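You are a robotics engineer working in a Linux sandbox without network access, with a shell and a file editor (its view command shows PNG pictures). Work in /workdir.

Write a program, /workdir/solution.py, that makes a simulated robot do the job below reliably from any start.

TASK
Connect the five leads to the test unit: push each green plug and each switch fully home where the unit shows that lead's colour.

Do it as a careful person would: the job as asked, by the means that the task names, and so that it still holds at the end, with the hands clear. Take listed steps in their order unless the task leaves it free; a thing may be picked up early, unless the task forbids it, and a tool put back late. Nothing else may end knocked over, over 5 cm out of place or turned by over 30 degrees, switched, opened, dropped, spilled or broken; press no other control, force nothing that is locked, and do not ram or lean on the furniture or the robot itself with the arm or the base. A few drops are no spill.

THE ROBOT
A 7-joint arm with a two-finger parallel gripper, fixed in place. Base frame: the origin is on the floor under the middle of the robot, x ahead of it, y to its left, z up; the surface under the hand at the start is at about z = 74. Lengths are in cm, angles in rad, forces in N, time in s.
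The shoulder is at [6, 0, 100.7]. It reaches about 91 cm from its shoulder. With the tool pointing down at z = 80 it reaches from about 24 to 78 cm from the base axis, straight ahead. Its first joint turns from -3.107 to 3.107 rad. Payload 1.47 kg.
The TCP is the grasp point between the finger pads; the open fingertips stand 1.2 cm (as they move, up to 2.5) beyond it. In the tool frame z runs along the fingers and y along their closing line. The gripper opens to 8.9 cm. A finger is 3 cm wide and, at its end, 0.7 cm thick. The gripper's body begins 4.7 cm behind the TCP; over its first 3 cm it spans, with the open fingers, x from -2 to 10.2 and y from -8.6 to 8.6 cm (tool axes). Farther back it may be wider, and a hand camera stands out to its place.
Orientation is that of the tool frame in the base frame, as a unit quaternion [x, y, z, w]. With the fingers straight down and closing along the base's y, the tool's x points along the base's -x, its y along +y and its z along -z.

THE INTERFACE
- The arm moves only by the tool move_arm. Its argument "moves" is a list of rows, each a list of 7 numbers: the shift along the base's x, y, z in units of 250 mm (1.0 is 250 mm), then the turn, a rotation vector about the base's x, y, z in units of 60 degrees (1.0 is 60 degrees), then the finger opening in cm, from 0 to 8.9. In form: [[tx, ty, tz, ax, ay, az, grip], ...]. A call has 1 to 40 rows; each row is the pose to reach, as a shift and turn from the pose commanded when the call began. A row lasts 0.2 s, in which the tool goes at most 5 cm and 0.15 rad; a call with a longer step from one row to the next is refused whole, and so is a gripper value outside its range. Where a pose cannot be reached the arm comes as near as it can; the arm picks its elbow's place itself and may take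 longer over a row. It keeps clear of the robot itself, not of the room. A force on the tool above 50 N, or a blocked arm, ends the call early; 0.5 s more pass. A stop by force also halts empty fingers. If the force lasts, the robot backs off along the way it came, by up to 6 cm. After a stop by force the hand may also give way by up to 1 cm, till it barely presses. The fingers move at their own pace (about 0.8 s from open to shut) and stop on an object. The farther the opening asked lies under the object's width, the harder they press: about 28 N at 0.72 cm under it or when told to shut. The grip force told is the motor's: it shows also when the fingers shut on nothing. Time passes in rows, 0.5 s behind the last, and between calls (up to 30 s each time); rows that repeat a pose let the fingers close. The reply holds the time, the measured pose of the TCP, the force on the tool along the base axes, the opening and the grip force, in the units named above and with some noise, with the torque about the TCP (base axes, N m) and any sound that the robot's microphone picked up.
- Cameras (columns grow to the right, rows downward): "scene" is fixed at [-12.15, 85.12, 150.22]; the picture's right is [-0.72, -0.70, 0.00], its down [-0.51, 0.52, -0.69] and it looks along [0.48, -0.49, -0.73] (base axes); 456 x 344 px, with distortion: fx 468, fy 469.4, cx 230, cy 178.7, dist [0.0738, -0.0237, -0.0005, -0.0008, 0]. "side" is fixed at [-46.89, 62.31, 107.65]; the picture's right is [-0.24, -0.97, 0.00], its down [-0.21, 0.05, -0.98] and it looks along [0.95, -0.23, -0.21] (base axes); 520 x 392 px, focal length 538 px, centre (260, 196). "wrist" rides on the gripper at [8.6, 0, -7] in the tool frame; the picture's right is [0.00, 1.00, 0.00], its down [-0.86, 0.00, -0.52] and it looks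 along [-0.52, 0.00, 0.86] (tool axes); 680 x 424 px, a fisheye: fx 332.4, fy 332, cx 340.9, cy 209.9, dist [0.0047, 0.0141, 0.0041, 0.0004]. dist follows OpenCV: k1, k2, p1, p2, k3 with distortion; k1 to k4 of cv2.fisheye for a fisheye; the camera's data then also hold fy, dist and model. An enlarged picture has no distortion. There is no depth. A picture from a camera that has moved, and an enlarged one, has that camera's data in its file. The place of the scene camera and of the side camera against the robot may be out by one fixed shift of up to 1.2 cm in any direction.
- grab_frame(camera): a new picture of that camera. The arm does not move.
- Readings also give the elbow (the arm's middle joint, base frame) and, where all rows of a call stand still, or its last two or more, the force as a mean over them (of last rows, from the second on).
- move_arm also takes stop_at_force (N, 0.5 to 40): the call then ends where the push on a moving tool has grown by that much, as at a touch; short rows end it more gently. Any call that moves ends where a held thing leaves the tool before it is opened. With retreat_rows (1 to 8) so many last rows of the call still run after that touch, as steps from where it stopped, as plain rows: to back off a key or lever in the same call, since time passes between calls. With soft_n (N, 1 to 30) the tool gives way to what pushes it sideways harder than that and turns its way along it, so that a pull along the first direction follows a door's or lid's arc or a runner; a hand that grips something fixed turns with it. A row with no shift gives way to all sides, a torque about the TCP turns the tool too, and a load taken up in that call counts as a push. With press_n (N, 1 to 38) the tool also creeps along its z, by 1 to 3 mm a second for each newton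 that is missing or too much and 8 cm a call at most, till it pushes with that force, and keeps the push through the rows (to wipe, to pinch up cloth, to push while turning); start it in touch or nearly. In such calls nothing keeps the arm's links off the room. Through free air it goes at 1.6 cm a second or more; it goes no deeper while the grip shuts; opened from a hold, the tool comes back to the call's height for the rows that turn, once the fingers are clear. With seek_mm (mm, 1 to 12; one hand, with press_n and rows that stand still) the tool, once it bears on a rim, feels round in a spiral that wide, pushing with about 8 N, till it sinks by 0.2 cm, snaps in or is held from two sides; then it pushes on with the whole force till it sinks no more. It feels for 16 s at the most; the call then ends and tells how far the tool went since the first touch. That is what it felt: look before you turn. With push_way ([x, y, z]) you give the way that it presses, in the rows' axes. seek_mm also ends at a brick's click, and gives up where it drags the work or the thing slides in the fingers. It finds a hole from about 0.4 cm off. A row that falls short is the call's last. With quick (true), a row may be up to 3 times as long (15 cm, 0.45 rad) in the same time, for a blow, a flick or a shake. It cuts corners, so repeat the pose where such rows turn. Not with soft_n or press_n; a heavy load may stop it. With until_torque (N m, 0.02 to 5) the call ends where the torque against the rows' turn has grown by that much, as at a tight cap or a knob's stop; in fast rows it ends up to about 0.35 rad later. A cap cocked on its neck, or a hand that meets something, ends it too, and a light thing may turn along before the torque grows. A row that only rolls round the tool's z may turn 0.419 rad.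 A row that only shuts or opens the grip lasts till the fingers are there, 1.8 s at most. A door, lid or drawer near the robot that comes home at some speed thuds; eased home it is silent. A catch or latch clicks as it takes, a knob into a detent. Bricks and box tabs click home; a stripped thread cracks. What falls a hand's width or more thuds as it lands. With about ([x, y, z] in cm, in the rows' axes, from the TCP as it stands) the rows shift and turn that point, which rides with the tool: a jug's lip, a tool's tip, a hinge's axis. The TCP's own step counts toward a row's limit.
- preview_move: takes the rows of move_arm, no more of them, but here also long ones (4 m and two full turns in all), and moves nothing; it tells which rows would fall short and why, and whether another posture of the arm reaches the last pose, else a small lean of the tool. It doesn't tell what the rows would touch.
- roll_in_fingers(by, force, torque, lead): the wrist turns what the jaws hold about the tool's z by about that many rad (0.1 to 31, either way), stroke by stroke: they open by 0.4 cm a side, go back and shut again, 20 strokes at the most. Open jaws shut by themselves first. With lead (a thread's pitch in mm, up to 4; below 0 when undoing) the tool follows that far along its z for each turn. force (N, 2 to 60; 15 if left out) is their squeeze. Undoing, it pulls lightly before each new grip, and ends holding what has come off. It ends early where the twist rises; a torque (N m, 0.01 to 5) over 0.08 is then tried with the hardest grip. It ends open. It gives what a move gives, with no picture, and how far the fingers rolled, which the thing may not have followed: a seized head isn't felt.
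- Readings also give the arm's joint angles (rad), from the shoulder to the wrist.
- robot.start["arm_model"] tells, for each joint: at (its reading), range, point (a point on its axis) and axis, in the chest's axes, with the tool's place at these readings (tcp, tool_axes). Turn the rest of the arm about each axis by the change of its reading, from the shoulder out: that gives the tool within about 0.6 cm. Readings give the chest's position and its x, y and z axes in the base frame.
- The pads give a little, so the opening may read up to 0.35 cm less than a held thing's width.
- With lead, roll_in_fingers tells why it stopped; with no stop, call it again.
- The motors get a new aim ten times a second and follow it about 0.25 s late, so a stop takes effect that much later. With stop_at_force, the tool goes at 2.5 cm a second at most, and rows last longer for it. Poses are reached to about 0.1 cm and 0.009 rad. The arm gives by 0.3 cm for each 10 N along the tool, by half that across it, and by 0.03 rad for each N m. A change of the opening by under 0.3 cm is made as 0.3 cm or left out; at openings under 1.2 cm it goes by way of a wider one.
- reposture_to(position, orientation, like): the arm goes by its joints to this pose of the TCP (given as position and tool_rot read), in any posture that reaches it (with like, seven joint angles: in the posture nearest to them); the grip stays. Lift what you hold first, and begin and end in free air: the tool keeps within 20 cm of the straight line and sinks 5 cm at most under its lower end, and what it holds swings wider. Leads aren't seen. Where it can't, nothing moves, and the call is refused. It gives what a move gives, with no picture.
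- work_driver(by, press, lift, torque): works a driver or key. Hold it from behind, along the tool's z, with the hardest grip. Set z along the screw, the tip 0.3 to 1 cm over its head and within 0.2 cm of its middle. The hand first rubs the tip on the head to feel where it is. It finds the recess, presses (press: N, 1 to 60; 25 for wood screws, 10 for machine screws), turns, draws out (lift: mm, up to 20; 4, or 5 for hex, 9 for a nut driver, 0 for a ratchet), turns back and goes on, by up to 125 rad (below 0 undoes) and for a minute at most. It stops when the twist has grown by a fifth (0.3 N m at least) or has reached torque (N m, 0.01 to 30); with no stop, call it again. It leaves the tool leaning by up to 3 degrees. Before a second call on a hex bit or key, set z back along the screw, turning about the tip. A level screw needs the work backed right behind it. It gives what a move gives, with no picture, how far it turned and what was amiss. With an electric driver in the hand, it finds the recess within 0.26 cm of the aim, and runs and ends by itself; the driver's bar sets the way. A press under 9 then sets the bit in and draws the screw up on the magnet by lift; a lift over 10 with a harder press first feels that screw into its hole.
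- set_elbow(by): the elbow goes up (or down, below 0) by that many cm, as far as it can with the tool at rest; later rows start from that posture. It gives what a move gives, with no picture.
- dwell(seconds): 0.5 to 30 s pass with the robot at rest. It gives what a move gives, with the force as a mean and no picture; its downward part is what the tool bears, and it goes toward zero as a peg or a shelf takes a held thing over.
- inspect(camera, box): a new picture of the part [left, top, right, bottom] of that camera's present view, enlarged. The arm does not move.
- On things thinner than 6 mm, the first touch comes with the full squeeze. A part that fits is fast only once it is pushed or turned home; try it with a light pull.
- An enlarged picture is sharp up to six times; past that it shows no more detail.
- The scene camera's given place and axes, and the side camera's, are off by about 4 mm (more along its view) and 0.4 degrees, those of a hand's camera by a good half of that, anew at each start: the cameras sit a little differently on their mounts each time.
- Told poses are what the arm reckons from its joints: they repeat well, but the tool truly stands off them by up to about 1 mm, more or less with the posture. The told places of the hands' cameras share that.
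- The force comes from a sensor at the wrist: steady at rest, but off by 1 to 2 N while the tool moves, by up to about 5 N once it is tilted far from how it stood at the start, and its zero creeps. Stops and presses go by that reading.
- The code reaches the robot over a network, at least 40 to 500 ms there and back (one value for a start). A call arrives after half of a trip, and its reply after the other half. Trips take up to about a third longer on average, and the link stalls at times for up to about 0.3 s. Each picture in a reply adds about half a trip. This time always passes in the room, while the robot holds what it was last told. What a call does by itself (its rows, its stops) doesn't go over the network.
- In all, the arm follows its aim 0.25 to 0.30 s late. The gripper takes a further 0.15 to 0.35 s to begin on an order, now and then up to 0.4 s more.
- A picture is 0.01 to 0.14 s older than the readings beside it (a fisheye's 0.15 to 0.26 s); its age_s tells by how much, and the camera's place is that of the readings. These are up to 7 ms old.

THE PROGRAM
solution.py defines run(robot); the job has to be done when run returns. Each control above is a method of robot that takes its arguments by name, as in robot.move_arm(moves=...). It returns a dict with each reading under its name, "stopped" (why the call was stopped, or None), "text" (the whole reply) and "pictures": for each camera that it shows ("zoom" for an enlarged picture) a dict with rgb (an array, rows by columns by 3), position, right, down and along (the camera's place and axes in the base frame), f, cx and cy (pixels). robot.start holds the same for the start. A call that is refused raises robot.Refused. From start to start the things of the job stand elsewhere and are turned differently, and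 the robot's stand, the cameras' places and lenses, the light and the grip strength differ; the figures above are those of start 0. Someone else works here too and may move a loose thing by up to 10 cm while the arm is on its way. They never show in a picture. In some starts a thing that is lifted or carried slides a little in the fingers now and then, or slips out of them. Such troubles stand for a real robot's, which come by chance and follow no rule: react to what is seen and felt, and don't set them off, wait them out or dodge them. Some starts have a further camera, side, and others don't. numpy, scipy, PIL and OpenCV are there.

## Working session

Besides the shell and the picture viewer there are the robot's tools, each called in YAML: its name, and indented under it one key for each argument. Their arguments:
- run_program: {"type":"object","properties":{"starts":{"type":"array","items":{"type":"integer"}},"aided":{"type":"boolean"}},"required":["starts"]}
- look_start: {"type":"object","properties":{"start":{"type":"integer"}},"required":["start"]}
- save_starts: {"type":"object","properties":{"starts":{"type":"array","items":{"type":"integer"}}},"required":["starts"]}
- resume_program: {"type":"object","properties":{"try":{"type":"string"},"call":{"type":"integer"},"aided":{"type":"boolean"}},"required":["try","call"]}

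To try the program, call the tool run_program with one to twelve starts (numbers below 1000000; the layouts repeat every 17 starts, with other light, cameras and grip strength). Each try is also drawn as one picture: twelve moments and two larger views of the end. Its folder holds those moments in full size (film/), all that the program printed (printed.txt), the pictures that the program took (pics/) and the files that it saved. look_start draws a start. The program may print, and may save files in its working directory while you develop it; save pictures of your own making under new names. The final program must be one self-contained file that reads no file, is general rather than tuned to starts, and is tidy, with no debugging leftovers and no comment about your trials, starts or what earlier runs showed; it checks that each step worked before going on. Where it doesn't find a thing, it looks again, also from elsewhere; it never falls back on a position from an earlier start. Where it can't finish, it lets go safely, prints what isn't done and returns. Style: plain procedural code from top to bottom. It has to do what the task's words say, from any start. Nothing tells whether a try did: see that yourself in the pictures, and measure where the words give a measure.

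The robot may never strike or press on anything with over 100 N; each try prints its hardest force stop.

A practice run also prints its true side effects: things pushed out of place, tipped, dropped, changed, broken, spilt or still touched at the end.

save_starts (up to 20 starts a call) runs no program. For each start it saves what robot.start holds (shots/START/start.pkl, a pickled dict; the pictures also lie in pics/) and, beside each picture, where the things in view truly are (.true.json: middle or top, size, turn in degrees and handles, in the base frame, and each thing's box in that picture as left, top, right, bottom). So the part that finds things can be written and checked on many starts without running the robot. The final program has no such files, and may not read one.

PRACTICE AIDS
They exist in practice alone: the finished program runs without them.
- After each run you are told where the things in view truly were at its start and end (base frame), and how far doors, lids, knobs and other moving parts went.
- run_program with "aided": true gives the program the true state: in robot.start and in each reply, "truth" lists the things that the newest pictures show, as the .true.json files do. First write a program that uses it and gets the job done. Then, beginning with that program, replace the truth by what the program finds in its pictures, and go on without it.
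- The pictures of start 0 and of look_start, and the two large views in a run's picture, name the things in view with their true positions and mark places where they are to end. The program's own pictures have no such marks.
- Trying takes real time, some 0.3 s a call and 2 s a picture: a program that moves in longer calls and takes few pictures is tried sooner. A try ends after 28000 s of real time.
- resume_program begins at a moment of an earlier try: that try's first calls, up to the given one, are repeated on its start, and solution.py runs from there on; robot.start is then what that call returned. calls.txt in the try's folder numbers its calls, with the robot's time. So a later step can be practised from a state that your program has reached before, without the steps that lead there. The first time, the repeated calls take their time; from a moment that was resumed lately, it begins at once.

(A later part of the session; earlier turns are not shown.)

run_program:
  starts: [1,4,8,9,11,12,13,16,18,21]

```text
start 1: the program ran to its end; ended at 71 s after 33 calls; force stops 0; side effects: pair red plug is still touched; picture: runs/015_start1/film.png
truly, at the start (base frame, cm): white test lead middle [36.4, 8.0, 74.3]; white lead plug middle [46.5, 15.3, 74.7], turned -66.0 degrees; white lead switch middle [49.5, 11.2, 74.5], turned -66.0 degrees; red test lead middle [38.4, -4.0, 74.5]; red lead plug middle [47.1, 4.7, 74.7], turned -60.0 degrees; red lead switch middle [51.1, 1.3, 74.5], turned -60.0 degrees; orange test lead middle [37.4, -4.8, 74.3]; orange lead plug middle [49.9, -4.0, 74.7], turned -98.0 degrees; orange lead switch middle [50.1, -9.3, 74.5], turned -95.0 degrees; blue test lead middle [41.1, -16.2, 74.3]; blue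 lead plug middle [53.2, -13.2, 74.7], turned -88.0 degrees; blue lead switch middle [54.4, -18.1, 74.5], turned -88.0 degrees; yellow test lead middle [42.8, -25.1, 74.3]; yellow lead plug middle [55.0, -22.2, 74.7], turned -89.0 degrees; yellow lead switch middle [56.2, -27.1, 74.5], turned -89.0 degrees
truly, at the end (base frame, cm): white test lead middle [36.4, 8.0, 74.3]; white lead plug middle [46.5, 15.3, 74.7], turned -66.0 degrees; white lead switch middle [49.5, 11.2, 74.5], turned -66.0 degrees; red test lead middle [44.6, -2.0, 109.9]; red lead plug middle [50.4, 1.0, 129.3], turned -61.0 degrees; red lead switch middle [45.9, -3.2, 87.0], turned 149.0 degrees; orange test lead middle [37.4, -3.3, 74.3]; orange lead plug middle [49.6, -2.6, 74.7], turned -103.0 degrees; orange lead switch middle [50.1, -9.2, 74.5], turned -103.0 degrees; blue test lead middle [41.1, -16.2, 74.3]; blue lead plug middle [53.2, -13.2, 74.7], turned -88.0 degrees; blue lead switch middle [54.4, -18.1, 74.5], turned -88.0 degrees; yellow test lead middle [42.8, -25.1, 74.3]; yellow lead plug middle [55.0, -22.2, 74.7], turned -89.0 degrees; yellow lead switch middle [56.2, -27.1, 74.5], turned -89.0 degrees
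unit [61.21 -5.98 77.94] -0.16 0.97 ['red', 'blue', 'yellow', 'white', 'orange', 'blue', 'red', 'white', 'yellow', 'orange'] 1.0 [ 0.2  -0.01  0.24]
#1 call 12 t 18 in:  | lost: []
    seat rp 0.05 0 | bp 0.04 0 | yp 0.03 0 | wp 0.04 0 | op 0.03 0 | bs 0.11 0 | rs 0.23 0 | ws 0.23 0 | ys 0.14 0 | os 0.13 0
    loose Rs(-11 7 30° 0.73) Os(-12 -3 0° 0.75) Yp(-6 -16 0° 0.74) Rp(-15 10 30° 0.74) Bp(-8 -7 0° 0.74) Wp(-15 21 22° 0.64) Op(-12 2 -8° 0.75) Ys(-6 -21 0° 0.75) Bs(-8 -12 0° 0.71) Ws(-13 17 22° 0.74)
   Rp score 1.0 share 0.98 [-14.59  10.37  -3.28] [29.5  -0.17  0.38]
EXP ('plug', 'red') follow 1 spot [-24.21   1.12] 0.0
    down 31.4 [-14.7   10.28  -1.31] F [-0.2, 0.1, 0.1] w 2.59 
    grip 33.6 [-14.7   10.28  -1.31] F [-0.3, 0.3, 0.4] w 1.41 
    h3 36.0 [-14.66  10.32   1.57] F [-0.3, 0.0, -0.2] w 1.41 
    h12 42.7 [-23.09   4.12  10.53] F [-0.2, 0.2, -0.3] w 1.41 
    h24 50.2 [-31.43  -2.06  22.55] F [0.1, 0.1, -0.6] w 1.41 
    h32 55.9 [-24.63   0.84  30.51] F [0.0, 0.1, -0.7] w 1.41 
    h40 61.6 [-18.01   3.76  38.58] F [-0.2, -0.1, -0.4] w 1.41 
    h48 67.3 [-11.38   6.67  46.55] F [-0.3, 0.0, -0.1] w 1.41 
    h56 71.1 [-11.32   6.66  53.26] F [0.1, -0.1, -0.1] w 1.41

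start 4: the program ran to its end; ended at 68 s after 35 calls; force stops 0; side effects: pair white plug is still touched; picture: runs/015_start4/film.png
truly, at the start (base frame, cm): white test lead middle [31.1, 36.9, 74.4]; white lead plug middle [30.1, 49.3, 74.7], turned -7.0 degrees; white lead switch middle [35.2, 49.7, 74.5], turned -7.0 degrees; red test lead middle [28.2, 31.9, 74.3]; red lead plug middle [37.9, 39.7, 74.7], turned -63.0 degrees; red lead switch middle [41.1, 35.7, 74.5], turned -63.0 degrees; orange test lead middle [42.9, 26.2, 74.3]; orange lead plug middle [48.7, 37.2, 74.7], turned -40.0 degrees; orange lead switch middle [53.2, 34.8, 74.5], turned -40.0 degrees; blue test lead middle [44.8, 15.8, 74.3]; blue lead plug middle [51.6, 26.2, 74.7], turned -45.0 degrees; blue lead switch middle [55.9, 23.4, 74.5], turned -45.0 degrees; yellow test lead middle [51.1, 8.4, 74.3]; yellow lead plug middle [59.2, 17.9, 74.7], turned -53.0 degrees; yellow lead switch middle [63.1, 14.5, 74.5], turned -53.0 degrees
truly, at the end (base frame, cm): white test lead middle [32.6, 39.3, 101.8]; white lead plug middle [34.6, 47.2, 120.4], turned -8.0 degrees; white lead switch middle [33.4, 38.2, 79.0], turned -168.0 degrees; red test lead middle [29.3, 35.0, 74.4]; red lead plug middle [41.6, 38.0, 74.7], turned -82.0 degrees; red lead switch middle [39.2, 41.6, 74.6], turned -39.0 degrees; orange test lead middle [42.9, 26.2, 74.3]; orange lead plug middle [48.7, 37.2, 74.7], turned -40.0 degrees; orange lead switch middle [53.2, 34.8, 74.5], turned -40.0 degrees; blue test lead middle [44.8, 15.8, 74.3]; blue lead plug middle [51.6, 26.2, 74.7], turned -45.0 degrees; blue lead switch middle [55.9, 23.4, 74.5], turned -45.0 degrees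; yellow test lead middle [51.1, 8.4, 74.3]; yellow lead plug middle [59.2, 17.9, 74.7], turned -53.0 degrees; yellow lead switch middle [63.1, 14.5, 74.5], turned -53.0 degrees
unit [54.6  39.11 78.06] 45.07 1.0 ['red', 'blue', 'yellow', 'white', 'orange', 'blue', 'red', 'white', 'yellow', 'orange'] 1.0 [ 0.38 -0.03 -0.16]
#1 call 12 t 17 in:  | lost: []
    seat rp 0.02 0 | bp 0.02 0 | yp 0.03 0 | wp 0.02 0 | op 0.04 0 | bs 0.10 0 | rs 0.17 0 | ws 0.14 0 | ys 0.13 0 | os 0.13 0
    loose Yp(-12 -18 -8° 0.74) Op(-6 3 7° 0.74) Ys(-12 -23 0° 0.74) Wp(-10 24 38° 0.73) Rp(-12 12 -22° 0.73) Bs(-11 -12 0° 0.74) Rs(-13 8 -15° 0.73) Bp(-12 -7 0° 0.74) Os(-5 -2 7° 0.57) Ws(-7 21 38° 0.72)
   Wp score 1.0 share 1.0 [-10.37  24.29  -3.28] [37.56  0.03 -0.05]
EXP ('plug', 'white') follow 1 spot [-21.41  12.85] 0.0
    down 32.7 [-10.51  24.14  -1.24] F [0.1, 0.1, 0.3] w 2.6 
    grip 34.7 [-10.53  24.16  -1.26] F [0.1, 0.0, 0.1] w 1.41 
    h3 37.0 [-10.51  24.24   1.6 ] F [0.0, 0.3, -0.1] w 1.41 
    h12 43.7 [-18.06  16.86  10.52] F [0.1, 0.4, -0.1] w 1.41 
    h24 51.4 [-25.53   9.46  22.57] F [0.3, 0.3, -0.6] w 1.41 
    h32 57.0 [-19.45  13.17  30.47] F [-0.2, 0.3, -0.6] w 1.41 
    h40 62.6 [-13.37  16.84  38.59] F [-0.2, 0.0, -0.6] w 1.41 
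    h48 66.6 [-8.87 19.51 44.47] F [-0.2, 0.3, -0.4] w 1.41 
    h56 67.5 [-8.87 19.51 44.45] F [-0.1, 0.3, -0.4] w 1.41

start 8: the program ran to its end; ended at 74 s after 35 calls; force stops 0; side effects: pair yellow plug is still touched; picture: runs/015_start8/film.png
truly, at the start (base frame, cm): white test lead middle [33.8, 26.6, 74.3]; white lead plug middle [46.3, 26.6, 74.7], turned -102.0 degrees; white lead switch middle [46.3, 21.5, 74.5], turned -102.0 degrees; red test lead middle [32.6, 12.8, 74.3]; red lead plug middle [44.4, 16.7, 74.7], turned -84.0 degrees; red lead switch middle [46.0, 11.8, 74.5], turned -84.0 degrees; orange test lead middle [37.0, 5.3, 74.3]; orange lead plug middle [49.2, 8.0, 74.7], turned -90.0 degrees; orange lead switch middle [50.3, 3.0, 74.5], turned -90.0 degrees; blue test lead middle [33.6, -4.6, 74.5]; blue lead plug middle [45.7, -1.6, 74.7], turned -91.0 degrees; blue lead switch middle [47.0, -7.3, 74.9], turned -91.0 degrees; yellow test lead middle [35.9, -9.6, 74.3]; yellow lead plug middle [48.0, -12.3, 74.7], turned -112.0 degrees; yellow lead switch middle [47.0, -17.4, 74.5], turned -115.0 degrees
truly, at the end (base frame, cm): white test lead middle [33.8, 26.6, 74.3]; white lead plug middle [46.3, 26.6, 74.7], turned -102.0 degrees; white lead switch middle [46.3, 21.5, 74.5], turned -102.0 degrees; red test lead middle [32.6, 12.8, 74.3]; red lead plug middle [44.4, 16.7, 74.7], turned -84.0 degrees; red lead switch middle [46.0, 11.8, 74.5], turned -84.0 degrees; orange test lead middle [37.0, 5.3, 74.3]; orange lead plug middle [49.2, 8.0, 74.7], turned -90.0 degrees; orange lead switch middle [50.3, 3.0, 74.5], turned -90.0 degrees; blue test lead middle [33.3, -2.6, 74.3]; blue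 lead plug middle [45.7, -1.6, 74.7], turned -91.0 degrees; blue lead switch middle [46.2, -6.8, 74.5], turned -100.0 degrees; yellow test lead middle [25.9, -4.0, 112.4]; yellow lead plug middle [33.2, -7.7, 130.5], turned -112.0 degrees; yellow lead switch middle [24.8, -5.3, 89.9], turned 77.0 degrees
unit [56.05  3.93 78.12] 0.07 0.99 ['red', 'blue', 'yellow', 'white', 'orange', 'blue', 'red', 'white', 'yellow', 'orange'] 1.0 [-0.11  0.26 -0.04]
#1 call 12 t 19 in:  | lost: []
    seat rp 0.06 0 | bp 0.05 0 | yp 0.03 0 | wp 0.04 0 | op 0.06 0 | bs 0.12 0 | rs 0.11 0 | ws 0.21 0 | ys 0.12 0 | os 0.19 0
    loose Rs(-11 8 0° 0.74) Wp(-10 23 -15° 0.65) Bp(-11 -6 0° 0.74) Ws(-11 18 -15° 0.74) Op(-7 4 0° 0.74) Rp(-12 13 7° 0.74) Bs(-10 -11 0° 0.74) Os(-7 -1 0° 0.74) Yp(-9 -16 -22° 0.75) Ys(-10 -21 -30° 0.74)
   Yp score 1.0 share 1.0 [ -8.67 -16.04  -3.28] [-22.62   0.16  -0.25]
EXP ('plug', 'yellow') follow 0 spot [-23.39 -11.4 ] 0.0
    down 35.9 [ -8.83 -15.95  -1.2 ] F [0.1, -0.3, 0.0] w 2.56 
    grip 38.0 [ -8.79 -15.96  -1.22] F [0.1, -0.3, 0.1] w 1.4 
    h3 40.4 [ -8.79 -15.96   1.49] F [-0.1, -0.3, -0.2] w 1.4 
    h10 45.9 [-16.17 -13.63   8.52] F [0.1, 0.0, -0.3] w 1.4 
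    h19 52.0 [-23.51 -11.31  17.56] F [0.0, -0.4, -0.4] w 1.4 
    h28 57.2 [-23.56 -11.4   26.58] F [0.1, -0.5, -0.2] w 1.4 
    h37 62.5 [-23.52 -11.4   35.54] F [-0.1, -0.2, -0.2] w 1.4 
    h46 67.7 [-23.51 -11.34  44.5 ] F [0.2, -0.3, -0.2] w 1.4 
    h56 73.3 [-23.53 -11.32  54.55] F [-0.2, -0.2, -0.1] w 1.4

start 9: the program ran to its end; ended at 82 s after 33 calls; force stops 0; side effects: pair blue plug is still touched; picture: runs/015_start9/film.png
truly, at the start (base frame, cm): white test lead middle [10.1, 60.8, 74.3]; white lead plug middle [21.4, 66.3, 74.7], turned -76.0 degrees; white lead switch middle [23.6, 61.6, 74.5], turned -76.0 degrees; red test lead middle [26.3, 40.0, 74.3]; red lead plug middle [28.9, 52.2, 74.7], turned -24.0 degrees; red lead switch middle [33.9, 51.2, 74.5], turned -24.0 degrees; orange test lead middle [33.6, 30.7, 74.4]; orange lead plug middle [35.3, 43.1, 74.7], turned -20.0 degrees; orange lead switch middle [40.4, 42.4, 74.5], turned -21.0 degrees; blue test lead middle [35.1, 27.5, 74.3]; blue lead plug middle [42.0, 37.9, 74.7], turned -43.0 degrees; blue lead switch middle [46.2, 35.1, 74.5], turned -43.0 degrees; yellow test lead middle [40.3, 18.8, 74.3]; yellow lead plug middle [46.3, 29.7, 74.7], turned -41.0 degrees; yellow lead switch middle [50.8, 27.2, 74.5], turned -41.0 degrees
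truly, at the end (base frame, cm): white test lead middle [10.1, 60.8, 74.3]; white lead plug middle [21.4, 66.3, 74.7], turned -76.0 degrees; white lead switch middle [23.6, 61.6, 74.5], turned -76.0 degrees; red test lead middle [26.3, 40.0, 74.3]; red lead plug middle [28.9, 52.2, 74.7], turned -24.0 degrees; red lead switch middle [33.9, 51.2, 74.5], turned -24.0 degrees; orange test lead middle [38.3, 30.3, 78.4]; orange lead plug middle [35.8, 42.9, 74.7], turned 2.0 degrees; orange lead switch middle [40.9, 41.3, 75.7], turned 12.0 degrees; blue test lead middle [40.4, 30.3, 104.0]; blue lead plug middle [45.8, 34.5, 123.1], turned -43.0 degrees; blue lead switch middle [39.9, 30.1, 80.9], turned 139.0 degrees; yellow test lead middle [40.3, 18.8, 74.3]; yellow lead plug middle [46.3, 29.7, 74.7], turned -41.0 degrees; yellow lead switch middle [50.8, 27.2, 74.5], turned -41.0 degrees
unit [43.81 49.45 78.  ] 44.83 0.97 ['red', 'blue', 'yellow', 'white', 'orange', 'blue', 'red', 'white', 'yellow', 'orange'] 1.0 [0.25 0.2  0.46]
#1 call 12 t 22 in:  | lost: []
    seat rp 0.05 0 | bp 0.04 0 | yp 0.08 0 | wp 0.07 0 | op 0.07 0 | bs 0.12 0 | rs 0.11 0 | ws 0.24 0 | ys 0.11 0 | os 0.12 0
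    loose Op(-11 1 30° 0.74) Yp(-13 -16 7° 0.75) Ws(-7 23 -30° 0.68) Rs(-7 8 22° 0.73) Wp(-5 28 -30° 0.71) Bs(-10 -12 0° 0.74) Rp(-9 12 22° 0.75) Bp(-10 -7 0° 0.74) Os(-9 -3 22° 0.75) Ys(-12 -21 0° 0.75)
   Bp score 1.0 share 0.99 [-10.1   -6.99  -3.27] [ 1.86 -0.31  0.38]
EXP ('plug', 'blue') follow 1 spot [-22.    -6.99] 0.020000000000000004
    down 39.1 [-10.26  -6.97  -1.22] F [0.2, -0.1, -0.1] w 2.61 
    grip 41.5 [-10.26  -6.96  -1.24] F [0.2, -0.1, 0.0] w 1.41 
    h3 44.1 [-10.25  -7.01   1.56] F [0.2, -0.2, -0.4] w 1.41 
    h12 51.3 [-20.74  -8.27  10.54] F [0.1, 0.0, -0.1] w 1.41 
    h24 59.3 [-31.23  -9.53  22.51] F [0.1, -0.2, -0.1] w 1.41 
    h32 65.8 [-24.06 -10.3   30.55] F [0.2, 0.0, -0.3] w 1.41 
    h40 72.2 [-17.05 -11.12  38.55] F [0.3, -0.3, -0.4] w 1.41 
    h48 78.7 [ -9.89 -12.08  46.51] F [-0.1, -0.3, -0.6] w 1.41 
    h56 80.9 [ -9.98 -11.98  47.18] F [0.3, -0.3, -0.4] w 1.41

start 11: the program crashed; ended at 19 s after 12 calls; force stops 0; side effects: none; picture: runs/015_start11/film.png
truly, at the start (base frame, cm): white test lead middle [42.5, 30.0, 74.3]; white lead plug middle [54.5, 26.6, 74.7], turned -117.0 degrees; white lead switch middle [53.1, 21.7, 74.5], turned -117.0 degrees; red test lead middle [41.8, 9.1, 74.3]; red lead plug middle [54.2, 10.6, 74.7], turned -95.0 degrees; red lead switch middle [54.8, 5.5, 74.5], turned -95.0 degrees; orange test lead middle [38.1, -5.9, 74.3]; orange lead plug middle [47.9, 0.8, 74.7], turned -67.0 degrees; orange lead switch middle [51.5, -2.4, 74.5], turned -73.0 degrees; blue test lead middle [40.1, -10.7, 74.3]; blue lead plug middle [52.8, -9.7, 74.7], turned -90.0 degrees; blue lead switch middle [52.7, -14.8, 74.5], turned -95.0 degrees; yellow test lead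 middle [42.0, -22.4, 74.3]; yellow lead plug middle [54.0, -19.1, 74.7], turned -87.0 degrees; yellow lead switch middle [55.4, -24.0, 74.5], turned -87.0 degrees
truly, at the end (base frame, cm): white test lead middle [42.5, 30.0, 74.3]; white lead plug middle [54.5, 26.6, 74.7], turned -117.0 degrees; white lead switch middle [53.1, 21.7, 74.5], turned -117.0 degrees; red test lead middle [41.8, 9.1, 74.3]; red lead plug middle [54.2, 10.6, 74.7], turned -95.0 degrees; red lead switch middle [54.8, 5.5, 74.5], turned -95.0 degrees; orange test lead middle [38.1, -5.9, 74.3]; orange lead plug middle [47.9, 0.8, 74.7], turned -67.0 degrees; orange lead switch middle [51.5, -2.4, 74.5], turned -73.0 degrees; blue test lead middle [40.1, -10.7, 74.3]; blue lead plug middle [52.8, -9.7, 74.7], turned -90.0 degrees; blue lead switch middle [52.7, -14.8, 74.5], turned -95.0 degrees; yellow test lead middle [42.0, -22.4, 74.3]; yellow lead plug middle [54.0, -19.1, 74.7], turned -87.0 degrees; yellow lead switch middle [55.4, -24.0, 74.5], turned -87.0 degrees
unit [61.09 -0.7  77.96] 0.08 1.0 ['red', 'blue', 'yellow', 'white', 'orange', 'blue', 'red', 'white', 'yellow', 'orange'] 1.0 [-0.15 -0.08  0.04]
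#1 call 12 t 19 in:  | lost: []
    seat rp 0.02 0 | bp 0.02 0 | yp 0.05 0 | wp 0.05 0 | op 0.01 0 | bs 0.11 0 | rs 0.14 0 | ws 0.20 0 | ys 0.13 0 | os 0.13 0
    loose Wp(-7 28 -30° 0.68) Ws(-9 23 -30° 0.75) Bp(-9 -9 0° 0.73) Bs(-10 -14 -8° 0.73) Op(-14 2 22° 0.74) Os(-11 -2 15° 0.75) Rp(-7 12 -8° 0.73) Rs(-8 7 -8° 0.72) Yp(-8 -18 0° 0.72) Ys(-7 -23 0° 0.74)
Traceback (most recent call last):
  File "solution.py", line 1197, in run
    pair = collections.Counter(h[0] for h in hits).most_common(1)[0][0]
           ~~~~~~~~~~~~~~~~~~~~~~~~~~~~~~~~~~~~~~~~~~~~~~~~~~~~~~^^^
IndexError: list index out of range

start 12: the program ran to its end; ended at 77 s after 35 calls; force stops 0; side effects: pair white plug is still touched; picture: runs/015_start12/film.png
truly, at the start (base frame, cm): white test lead middle [29.5, 33.2, 74.3]; white lead plug middle [29.2, 45.6, 74.7], turned -12.0 degrees; white lead switch middle [34.3, 45.9, 74.5], turned -11.0 degrees; red test lead middle [30.9, 28.6, 74.4]; red lead plug middle [36.6, 39.9, 74.7], turned -38.0 degrees; red lead switch middle [41.0, 37.4, 74.5], turned -40.0 degrees; orange test lead middle [41.9, 25.2, 74.3]; orange lead plug middle [49.1, 35.4, 74.7], turned -47.0 degrees; orange lead switch middle [53.3, 32.5, 74.5], turned -47.0 degrees; blue test lead middle [51.4, 17.0, 74.3]; blue lead plug middle [55.8, 28.7, 74.7], turned -33.0 degrees; blue lead switch middle [60.6, 26.9, 74.5], turned -33.0 degrees; yellow test lead middle [57.7, 10.1, 74.3]; yellow lead plug middle [63.1, 21.3, 74.7], turned -37.0 degrees; yellow lead switch middle [67.7, 19.1, 74.5], turned -37.0 degrees
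truly, at the end (base frame, cm): white test lead middle [31.8, 37.1, 104.2]; white lead plug middle [34.3, 44.9, 122.5], turned -12.0 degrees; white lead switch middle [33.3, 36.2, 81.6], turned -176.0 degrees; red test lead middle [31.8, 28.0, 74.3]; red lead plug middle [36.6, 39.7, 74.7], turned -34.0 degrees; red lead switch middle [41.1, 37.6, 74.5], turned -36.0 degrees; orange test lead middle [41.9, 25.2, 74.3]; orange lead plug middle [49.1, 35.4, 74.7], turned -47.0 degrees; orange lead switch middle [53.3, 32.5, 74.5], turned -47.0 degrees; blue test lead middle [51.4, 17.0, 74.3]; blue lead plug middle [55.8, 28.7, 74.7], turned -33.0 degrees; blue lead switch middle [60.6, 26.9, 74.5], turned -33.0 degrees; yellow test lead middle [57.7, 10.1, 74.3]; yellow lead plug middle [63.1, 21.3, 74.7], turned -37.0 degrees; yellow lead switch middle [67.7, 19.1, 74.5], turned -37.0 degrees
unit [54.63 39.07 78.11] 44.91 1.0 ['red', 'blue', 'yellow', 'white', 'orange', 'blue', 'red', 'white', 'yellow', 'orange'] 1.0 [-0.04  0.03 -0.14]
#1 call 12 t 19 in:  | lost: []
    seat rp 0.04 0 | bp 0.05 0 | yp 0.01 0 | wp 0.02 0 | op 0.04 0 | bs 0.11 0 | rs 0.13 0 | ws 0.24 0 | ys 0.19 0 | os 0.16 0
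    loose Ws(-10 18 38° 0.72) Wp(-14 22 30° 0.69) Bs(-6 -13 15° 0.71) Op(-7 1 0° 0.74) Os(-7 -4 0° 0.71) Rs(-12 8 0° 0.72) Rp(-13 13 7° 0.74) Bp(-7 -8 15° 0.73) Ys(-6 -23 7° 0.71) Yp(-7 -19 7° 0.74)
   Wp score 0.98 share 1.0 [-13.72  22.36  -3.32] [32.55 -0.03  0.05]
EXP ('plug', 'white') follow 1 spot [-21.01  10.29] 0.0
    down 37.9 [-13.77  22.3   -1.3 ] F [-0.1, 0.2, 0.1] w 2.56 
    grip 40.2 [-13.77  22.3   -1.29] F [0.0, 0.2, 0.1] w 1.4 
    h3 42.7 [-13.84  22.23   1.56] F [-0.4, 0.4, -0.1] w 1.4 
    h12 49.5 [-21.81  15.57  10.5 ] F [0.0, 0.2, -0.2] w 1.4 
    h24 57.3 [-29.81   8.59  22.56] F [-0.4, 0.3, -0.1] w 1.4 
    h32 63.3 [-23.47  11.87  30.59] F [0.2, 0.1, 0.0] w 1.4 
    h40 69.3 [-16.99  15.14  38.53] F [-0.1, 0.5, -0.3] w 1.4 
    h48 75.4 [-10.71  18.23  46.45] F [0.0, 0.1, 0.0] w 1.4 
    h56 76.7 [-10.71  18.23  46.45] F [0.1, 0.2, -0.1] w 1.4

start 13: the program ran to its end; ended at 73 s after 35 calls; force stops 0; side effects: pair white plug is still touched; picture: runs/015_start13/film.png
truly, at the start (base frame, cm): white test lead middle [30.4, 8.1, 74.3]; white lead plug middle [40.1, 15.8, 74.7], turned -63.0 degrees; white lead switch middle [43.3, 11.9, 74.5], turned -64.0 degrees; red test lead middle [28.9, 4.6, 74.5]; red lead plug middle [43.1, 5.7, 74.7], turned -90.0 degrees; red lead switch middle [39.7, 0.4, 74.5], turned -86.0 degrees; orange test lead middle [36.8, -7.2, 74.3]; orange lead plug middle [48.8, -3.8, 74.7], turned -86.0 degrees; orange lead switch middle [50.2, -8.7, 74.5], turned -86.0 degrees; blue test lead middle [34.1, -15.5, 74.3]; blue lead plug middle [46.4, -13.4, 74.7], turned -93.0 degrees; blue lead switch middle [47.3, -18.4, 74.5], turned -93.0 degrees; yellow test lead middle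 [31.5, -25.0, 74.3]; yellow lead plug middle [43.6, -22.3, 74.7], turned -90.0 degrees; yellow lead switch middle [44.7, -27.3, 74.5], turned -90.0 degrees; yellow tray middle [51.5, 32.5, 75.2], turned -90.0 degrees
truly, at the end (base frame, cm): white test lead middle [18.7, 2.8, 112.3]; white lead plug middle [26.0, 6.0, 130.5], turned -63.0 degrees; white lead switch middle [19.2, 1.3, 89.7], turned 133.0 degrees; red test lead middle [30.0, 3.2, 74.3]; red lead plug middle [43.1, 5.7, 74.7], turned -90.0 degrees; red lead switch middle [42.4, -0.5, 74.5], turned -93.0 degrees; orange test lead middle [36.8, -7.2, 74.3]; orange lead plug middle [48.8, -3.8, 74.7], turned -86.0 degrees; orange lead switch middle [50.2, -8.7, 74.5], turned -86.0 degrees; blue test lead middle [34.1, -15.5, 74.3]; blue lead plug middle [46.4, -13.4, 74.7], turned -93.0 degrees; blue lead switch middle [47.3, -18.4, 74.5], turned -93.0 degrees; yellow test lead middle [31.5, -25.0, 74.3]; yellow lead plug middle [43.6, -22.3, 74.7], turned -90.0 degrees; yellow lead switch middle [44.7, -27.3, 74.5], turned -90.0 degrees
unit [55.96 -6.09 77.99] 0.15 0.98 ['red', 'blue', 'yellow', 'white', 'orange', 'blue', 'red', 'white', 'yellow', 'orange'] 1.0 [-0.19  0.11 -0.11]
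#1 call 12 t 19 in:  | lost: []
    seat rp 0.04 0 | bp 0.04 0 | yp 0.06 0 | wp 0.08 0 | op 0.05 0 | bs 0.11 0 | rs 0.22 0 | ws 0.21 0 | ys 0.14 0 | os 0.24 0
    loose Bp(-10 -7 0° 0.72) Ws(-14 17 22° 0.73) Rp(-14 12 0° 0.73) Bs(-10 -12 0° 0.74) Op(-8 2 7° 0.74) Rs(-18 6 0° 0.71) Os(-7 -3 0° 0.72) Wp(-17 22 30° 0.66) Ys(-13 -21 0° 0.74) Yp(-13 -16 0° 0.74)
   Wp score 0.92 share 0.99 [-16.37  21.61  -3.27] [26.78 -0.33 -0.24]
EXP ('plug', 'white') follow 0 spot [-30.6   11.81] 0.0
    down 36.3 [-16.55  21.55  -1.23] F [-0.3, 0.0, -0.2] w 2.56 
    grip 38.5 [-16.57  21.54  -1.24] F [-0.1, 0.0, 0.0] w 1.41 
    h3 40.9 [-16.45  21.51   1.56] F [-0.2, -0.3, -0.4] w 1.41 
    h10 46.5 [-23.64  16.66   8.55] F [-0.3, -0.1, -0.3] w 1.41 
    h19 52.8 [-30.75  11.75  17.54] F [-0.1, 0.0, -0.4] w 1.41 
    h28 57.7 [-30.77  11.76  26.51] F [-0.3, -0.3, -0.5] w 1.41 
    h37 62.7 [-30.7   11.73  35.58] F [-0.2, -0.2, -0.2] w 1.41 
    h46 67.7 [-30.71  11.76  44.54] F [-0.1, -0.1, -0.3] w 1.41 
    h56 73.1 [-30.78  11.68  54.56] F [-0.2, 0.0, -0.1] w 1.41

start 16: the program ran to its end; ended at 72 s after 35 calls; force stops 0; side effects: pair red plug is still touched; picture: runs/015_start16/film.png
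truly, at the start (base frame, cm): white test lead middle [33.2, 43.3, 74.3]; white lead plug middle [34.0, 55.8, 74.7], turned -15.0 degrees; white lead switch middle [39.1, 55.5, 74.5], turned -15.0 degrees; red test lead middle [34.6, 41.7, 74.4]; red lead plug middle [43.1, 50.8, 74.7], turned -55.0 degrees; red lead switch middle [46.8, 47.3, 74.5], turned -55.0 degrees; orange test lead middle [35.6, 29.9, 74.3]; orange lead plug middle [43.3, 39.7, 74.7], turned -50.0 degrees; orange lead switch middle [47.3, 36.6, 74.5], turned -50.0 degrees; blue test lead middle [44.8, 21.7, 74.4]; blue lead plug middle [51.9, 31.8, 74.7], turned -49.0 degrees; blue lead switch middle [56.2, 29.0, 74.5], turned -48.0 degrees; yellow test lead middle [52.5, 22.1, 74.3]; yellow lead plug middle [63.5, 28.0, 74.7], turned -74.0 degrees; yellow lead switch middle [65.9, 23.5, 74.5], turned -74.0 degrees
truly, at the end (base frame, cm): white test lead middle [29.2, 43.9, 79.6]; white lead plug middle [33.8, 55.7, 74.7], turned -24.0 degrees; white lead switch middle [36.8, 51.1, 76.0], turned 1.0 degrees; red test lead middle [28.4, 40.1, 106.1]; red lead plug middle [33.5, 42.3, 125.2], turned -55.0 degrees; red lead switch middle [29.3, 41.7, 83.1], turned 138.0 degrees; orange test lead middle [35.6, 29.9, 74.3]; orange lead plug middle [43.3, 39.7, 74.7], turned -50.0 degrees; orange lead switch middle [47.3, 36.6, 74.5], turned -50.0 degrees; blue test lead middle [44.8, 21.7, 74.4]; blue lead plug middle [51.9, 31.8, 74.7], turned -49.0 degrees; blue lead switch middle [56.2, 29.0, 74.5], turned -48.0 degrees; yellow test lead middle [52.5, 22.1, 74.3]; yellow lead plug middle [63.5, 28.0, 74.7], turned -74.0 degrees; yellow lead switch middle [65.9, 23.5, 74.5], turned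 -74.0 degrees
unit [54.47 45.92 77.96] 44.95 0.99 ['red', 'blue', 'yellow', 'white', 'orange', 'blue', 'red', 'white', 'yellow', 'orange'] 1.0 [ 0.24  0.05 -0.05]
#1 call 12 t 19 in:  | lost: []
    seat rp 0.05 0 | bp 0.04 0 | yp 0.05 0 | wp 0.04 0 | op 0.06 0 | bs 0.11 0 | rs 0.20 0 | ws 0.24 0 | ys 0.23 0 | os 0.24 0
    loose Bp(-12 -8 -8° 0.73) Rs(-6 7 -15° 0.69) Rp(-5 11 -15° 0.73) Wp(-8 21 30° 0.74) Ws(-5 17 30° 0.74) Os(-13 -2 0° 0.74) Op(-13 4 -8° 0.74) Bs(-12 -13 0° 0.74) Yp(-7 -19 -30° 0.74) Ys(-9 -24 -30° 0.74)
   Rp score 0.99 share 1.0 [-5.29 11.51 -3.27] [-10.23  -0.35   0.32]
EXP ('plug', 'red') follow 0 spot [-18.14  12.42] 0.18000000000000005
    down 37.4 [-5.45 11.58 -1.33] F [-0.1, -0.2, -0.1] w 2.55 
    grip 39.5 [-5.45 11.58 -1.33] F [-0.2, 0.1, -0.3] w 1.4 
    h3 42.0 [-5.38 11.56  1.57] F [-0.3, 0.0, -0.4] w 1.4 
    h10 47.1 [-11.9   11.97   8.56] F [0.1, 0.2, -0.5] w 1.4 
    h19 52.8 [-18.3   12.41  17.53] F [0.1, 0.3, -0.5] w 1.4 
    h28 57.9 [-18.32  12.49  26.59] F [-0.3, 0.4, -0.5] w 1.4 
    h37 63.0 [-18.31  12.43  35.53] F [-0.2, 0.1, -0.4] w 1.4 
    h46 68.1 [-18.26  12.46  44.5 ] F [-0.1, 0.2, -0.5] w 1.4 
    h56 71.1 [-18.33  12.44  49.2 ] F [-0.2, 0.0, -0.6] w 1.4

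start 18: the program ran to its end; ended at 80 s after 35 calls; force stops 0; side effects: pair red plug is still touched; picture: runs/015_start18/film.png
truly, at the start (base frame, cm): white test lead middle [36.4, 8.0, 74.3]; white lead plug middle [46.5, 15.3, 74.7], turned -66.0 degrees; white lead switch middle [49.5, 11.2, 74.5], turned -66.0 degrees; red test lead middle [38.4, -4.0, 74.5]; red lead plug middle [47.1, 4.7, 74.7], turned -60.0 degrees; red lead switch middle [51.1, 1.3, 74.5], turned -60.0 degrees; orange test lead middle [37.4, -4.8, 74.3]; orange lead plug middle [49.9, -4.0, 74.7], turned -98.0 degrees; orange lead switch middle [50.1, -9.3, 74.5], turned -95.0 degrees; blue test lead middle [41.1, -16.2, 74.3]; blue lead plug middle [53.2, -13.2, 74.7], turned -88.0 degrees; blue lead switch middle [54.4, -18.1, 74.5], turned -88.0 degrees; yellow test lead middle [42.8, -25.1, 74.3]; yellow lead plug middle [55.0, -22.2, 74.7], turned -89.0 degrees; yellow lead switch middle [56.2, -27.1, 74.5], turned -89.0 degrees
truly, at the end (base frame, cm): white test lead middle [36.4, 8.0, 74.3]; white lead plug middle [46.5, 15.3, 74.7], turned -66.0 degrees; white lead switch middle [49.5, 11.2, 74.5], turned -66.0 degrees; red test lead middle [31.8, -7.7, 111.0]; red lead plug middle [37.6, -5.0, 130.6], turned -61.0 degrees; red lead switch middle [33.0, -8.9, 88.1], turned 146.0 degrees; orange test lead middle [34.7, -6.0, 74.3]; orange lead plug middle [47.3, -5.0, 74.7], turned -94.0 degrees; orange lead switch middle [47.4, -8.8, 74.5], turned -90.0 degrees; blue test lead middle [41.1, -16.2, 74.3]; blue lead plug middle [53.2, -13.2, 74.7], turned -88.0 degrees; blue lead switch middle [54.4, -18.1, 74.5], turned -88.0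 degrees; yellow test lead middle [42.8, -25.1, 74.3]; yellow lead plug middle [55.0, -22.2, 74.7], turned -89.0 degrees; yellow lead switch middle [56.2, -27.1, 74.5], turned -89.0 degrees
unit [61.24 -6.32 78.03] 0.04 0.98 ['red', 'blue', 'yellow', 'white', 'orange', 'blue', 'red', 'white', 'yellow', 'orange'] 1.0 [ 0.14 -0.05  0.54]
#1 call 12 t 21 in:  | lost: []
    seat rp 0.00 0 | bp 0.00 0 | yp 0.02 0 | wp 0.00 0 | op 0.03 0 | bs 0.11 0 | rs 0.17 0 | ws 0.14 0 | ys 0.10 0 | os 0.12 0
    loose Bs(-8 -12 0° 0.72) Rp(-15 10 30° 0.74) Ys(-6 -21 0° 0.75) Wp(-15 21 22° 0.68) Yp(-7 -16 0° 0.75) Op(-12 2 -8° 0.75) Rs(-11 7 30° 0.73) Bp(-8 -7 0° 0.74) Os(-12 -3 0° 0.75) Ws(-13 17 22° 0.74)
   Rp score 1.0 share 0.99 [-14.45  10.54  -3.34] [29.32  0.03 -0.17]
EXP ('plug', 'red') follow 0 spot [-23.96   1.24] 0.0
    down 39.2 [-14.54  10.47  -1.26] F [0.2, -0.1, -0.3] w 2.56 
    grip 41.8 [-14.55  10.46  -1.25] F [0.1, -0.1, -0.4] w 1.41 
    h3 44.4 [-14.57  10.46   1.55] F [0.3, 0.0, -0.7] w 1.41 
    h10 49.8 [-19.36   5.8    8.52] F [0.3, 0.5, -0.3] w 1.41 
    h19 55.8 [-24.09   1.17  17.56] F [-0.2, -0.1, -0.4] w 1.41 
    h28 61.4 [-24.13   1.2   26.56] F [0.2, 0.0, -0.6] w 1.41 
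    h37 67.0 [-24.11   1.16  35.61] F [-0.1, -0.1, -0.9] w 1.41 
    h46 72.6 [-24.08   1.18  44.44] F [0.1, -0.1, -0.7] w 1.41 
    h56 78.7 [-24.12   1.06  54.58] F [0.0, 0.4, -0.3] w 1.41

start 21: the program ran to its end; ended at 68 s after 34 calls; force stops 0; side effects: pair white plug is still touched; picture: runs/015_start21/film.png
truly, at the start (base frame, cm): white test lead middle [31.1, 36.9, 74.4]; white lead plug middle [30.1, 49.3, 74.7], turned -7.0 degrees; white lead switch middle [35.2, 49.7, 74.5], turned -7.0 degrees; red test lead middle [28.2, 31.9, 74.3]; red lead plug middle [37.9, 39.7, 74.7], turned -63.0 degrees; red lead switch middle [41.1, 35.7, 74.5], turned -63.0 degrees; orange test lead middle [42.9, 26.2, 74.3]; orange lead plug middle [48.7, 37.2, 74.7], turned -40.0 degrees; orange lead switch middle [53.2, 34.8, 74.5], turned -40.0 degrees; blue test lead middle [44.8, 15.8, 74.3]; blue lead plug middle [51.6, 26.2, 74.7], turned -45.0 degrees; blue lead switch middle [55.9, 23.4, 74.5], turned -45.0 degrees; yellow test lead middle [51.1, 8.4, 74.3]; yellow lead plug middle [59.2, 17.9, 74.7], turned -53.0 degrees; yellow lead switch middle [63.1, 14.5, 74.5], turned -53.0 degrees; yellow tray middle [24.0, 62.9, 75.2], turned -45.0 degrees
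truly, at the end (base frame, cm): white test lead middle [29.1, 26.8, 111.8]; white lead plug middle [30.6, 34.3, 130.4], turned -7.0 degrees; white lead switch middle [30.5, 26.4, 89.0], turned -167.0 degrees; red test lead middle [30.7, 23.8, 74.3]; red lead plug middle [38.7, 34.4, 74.7], turned -47.0 degrees; red lead switch middle [41.2, 30.3, 74.5], turned -32.0 degrees; orange test lead middle [43.0, 26.1, 74.3]; orange lead plug middle [48.9, 37.1, 74.7], turned -40.0 degrees; orange lead switch middle [53.2, 34.8, 74.5], turned -40.0 degrees; blue test lead middle [44.8, 15.8, 74.3]; blue lead plug middle [51.6, 26.2, 74.7], turned -45.0 degrees; blue lead switch middle [55.9, 23.4, 74.5], turned -45.0 degrees; yellow test lead middle [51.1, 8.4, 74.3]; yellow lead plug middle [59.2, 17.9, 74.7], turned -53.0 degrees; yellow lead switch middle [63.1, 14.5, 74.5], turned -53.0 degrees
unit [54.66 38.79 78.05] 45.02 1.0 ['red', 'blue', 'yellow', 'white', 'orange', 'blue', 'red', 'white', 'yellow', 'orange'] 1.0 [ 0.13 -0.14 -0.06]
#1 call 11 t 15 in:  | lost: []
    seat rp 0.02 0 | bp 0.04 0 | yp 0.04 0 | wp 0.03 0 | op 0.04 0 | bs 0.11 0 | rs 0.15 0 | ws 0.23 0 | ys 0.21 0 | os 0.20 0
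    loose Ws(-7 21 38° 0.73) Op(-6 3 7° 0.74) Rp(-12 12 -22° 0.74) Bp(-11 -7 0° 0.72) Os(-5 -2 0° 0.72) Rs(-13 8 -22° 0.74) Wp(-10 24 38° 0.73) Bs(-11 -12 0° 0.74) Ys(-12 -23 -8° 0.74) Yp(-12 -18 -8° 0.75)
   Wp score 1.0 share 0.99 [-10.28  24.3   -3.25] [37.62  0.03 -0.07]
EXP ('plug', 'white') follow 0 spot [-20.53  13.43] 0.0
    down 32.3 [-10.43  24.15  -1.27] F [-0.3, -0.2, 0.1] w 2.56 
    grip 34.3 [-10.42  24.15  -1.26] F [-0.2, -0.3, 0.4] w 1.4 
    h3 36.6 [-10.39  24.25   1.5 ] F [0.1, -0.4, -0.3] w 1.4 
    h10 42.0 [-15.5   18.75   8.5 ] F [0.1, -0.1, 0.0] w 1.4 
    h19 48.0 [-20.62  13.38  17.58] F [0.1, -0.1, 0.0] w 1.4 
    h28 52.9 [-20.69  13.31  26.52] F [-0.2, -0.3, -0.3] w 1.4 
    h37 57.8 [-20.65  13.32  35.55] F [0.0, -0.4, -0.3] w 1.4 
    h46 62.6 [-20.64  13.3   44.53] F [-0.1, -0.6, 0.0] w 1.4 
    h56 68.1 [-20.74  13.39  54.47] F [0.0, -0.3, 0.2] w 1.4
```

```bash
cd /workdir; python3 - <<'E'
import cv2,glob,numpy as np
rows=[]
for s in (9,16,21,1):
    fs=sorted(glob.glob(f'runs/015_start{s}/pics/0*_scene.png'))[1:]
    ims=[cv2.imread(f) for f in fs[-4:]]
    ims=[cv2.resize(i,(456,344)) for i in ims]
    rows.append(np.hstack(ims))
cv2.imwrite('tmp/a.png',np.vstack(rows))
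E
ls runs/015_start9/film
```

```text
00_0s.png
01_10s.png
02_16s.png
03_27s.png
04_41s.png
05_51s.png
06_60s.png
07_66s.png
08_72s.png
09_79s.png
10_79s.png
11_82s.png
```

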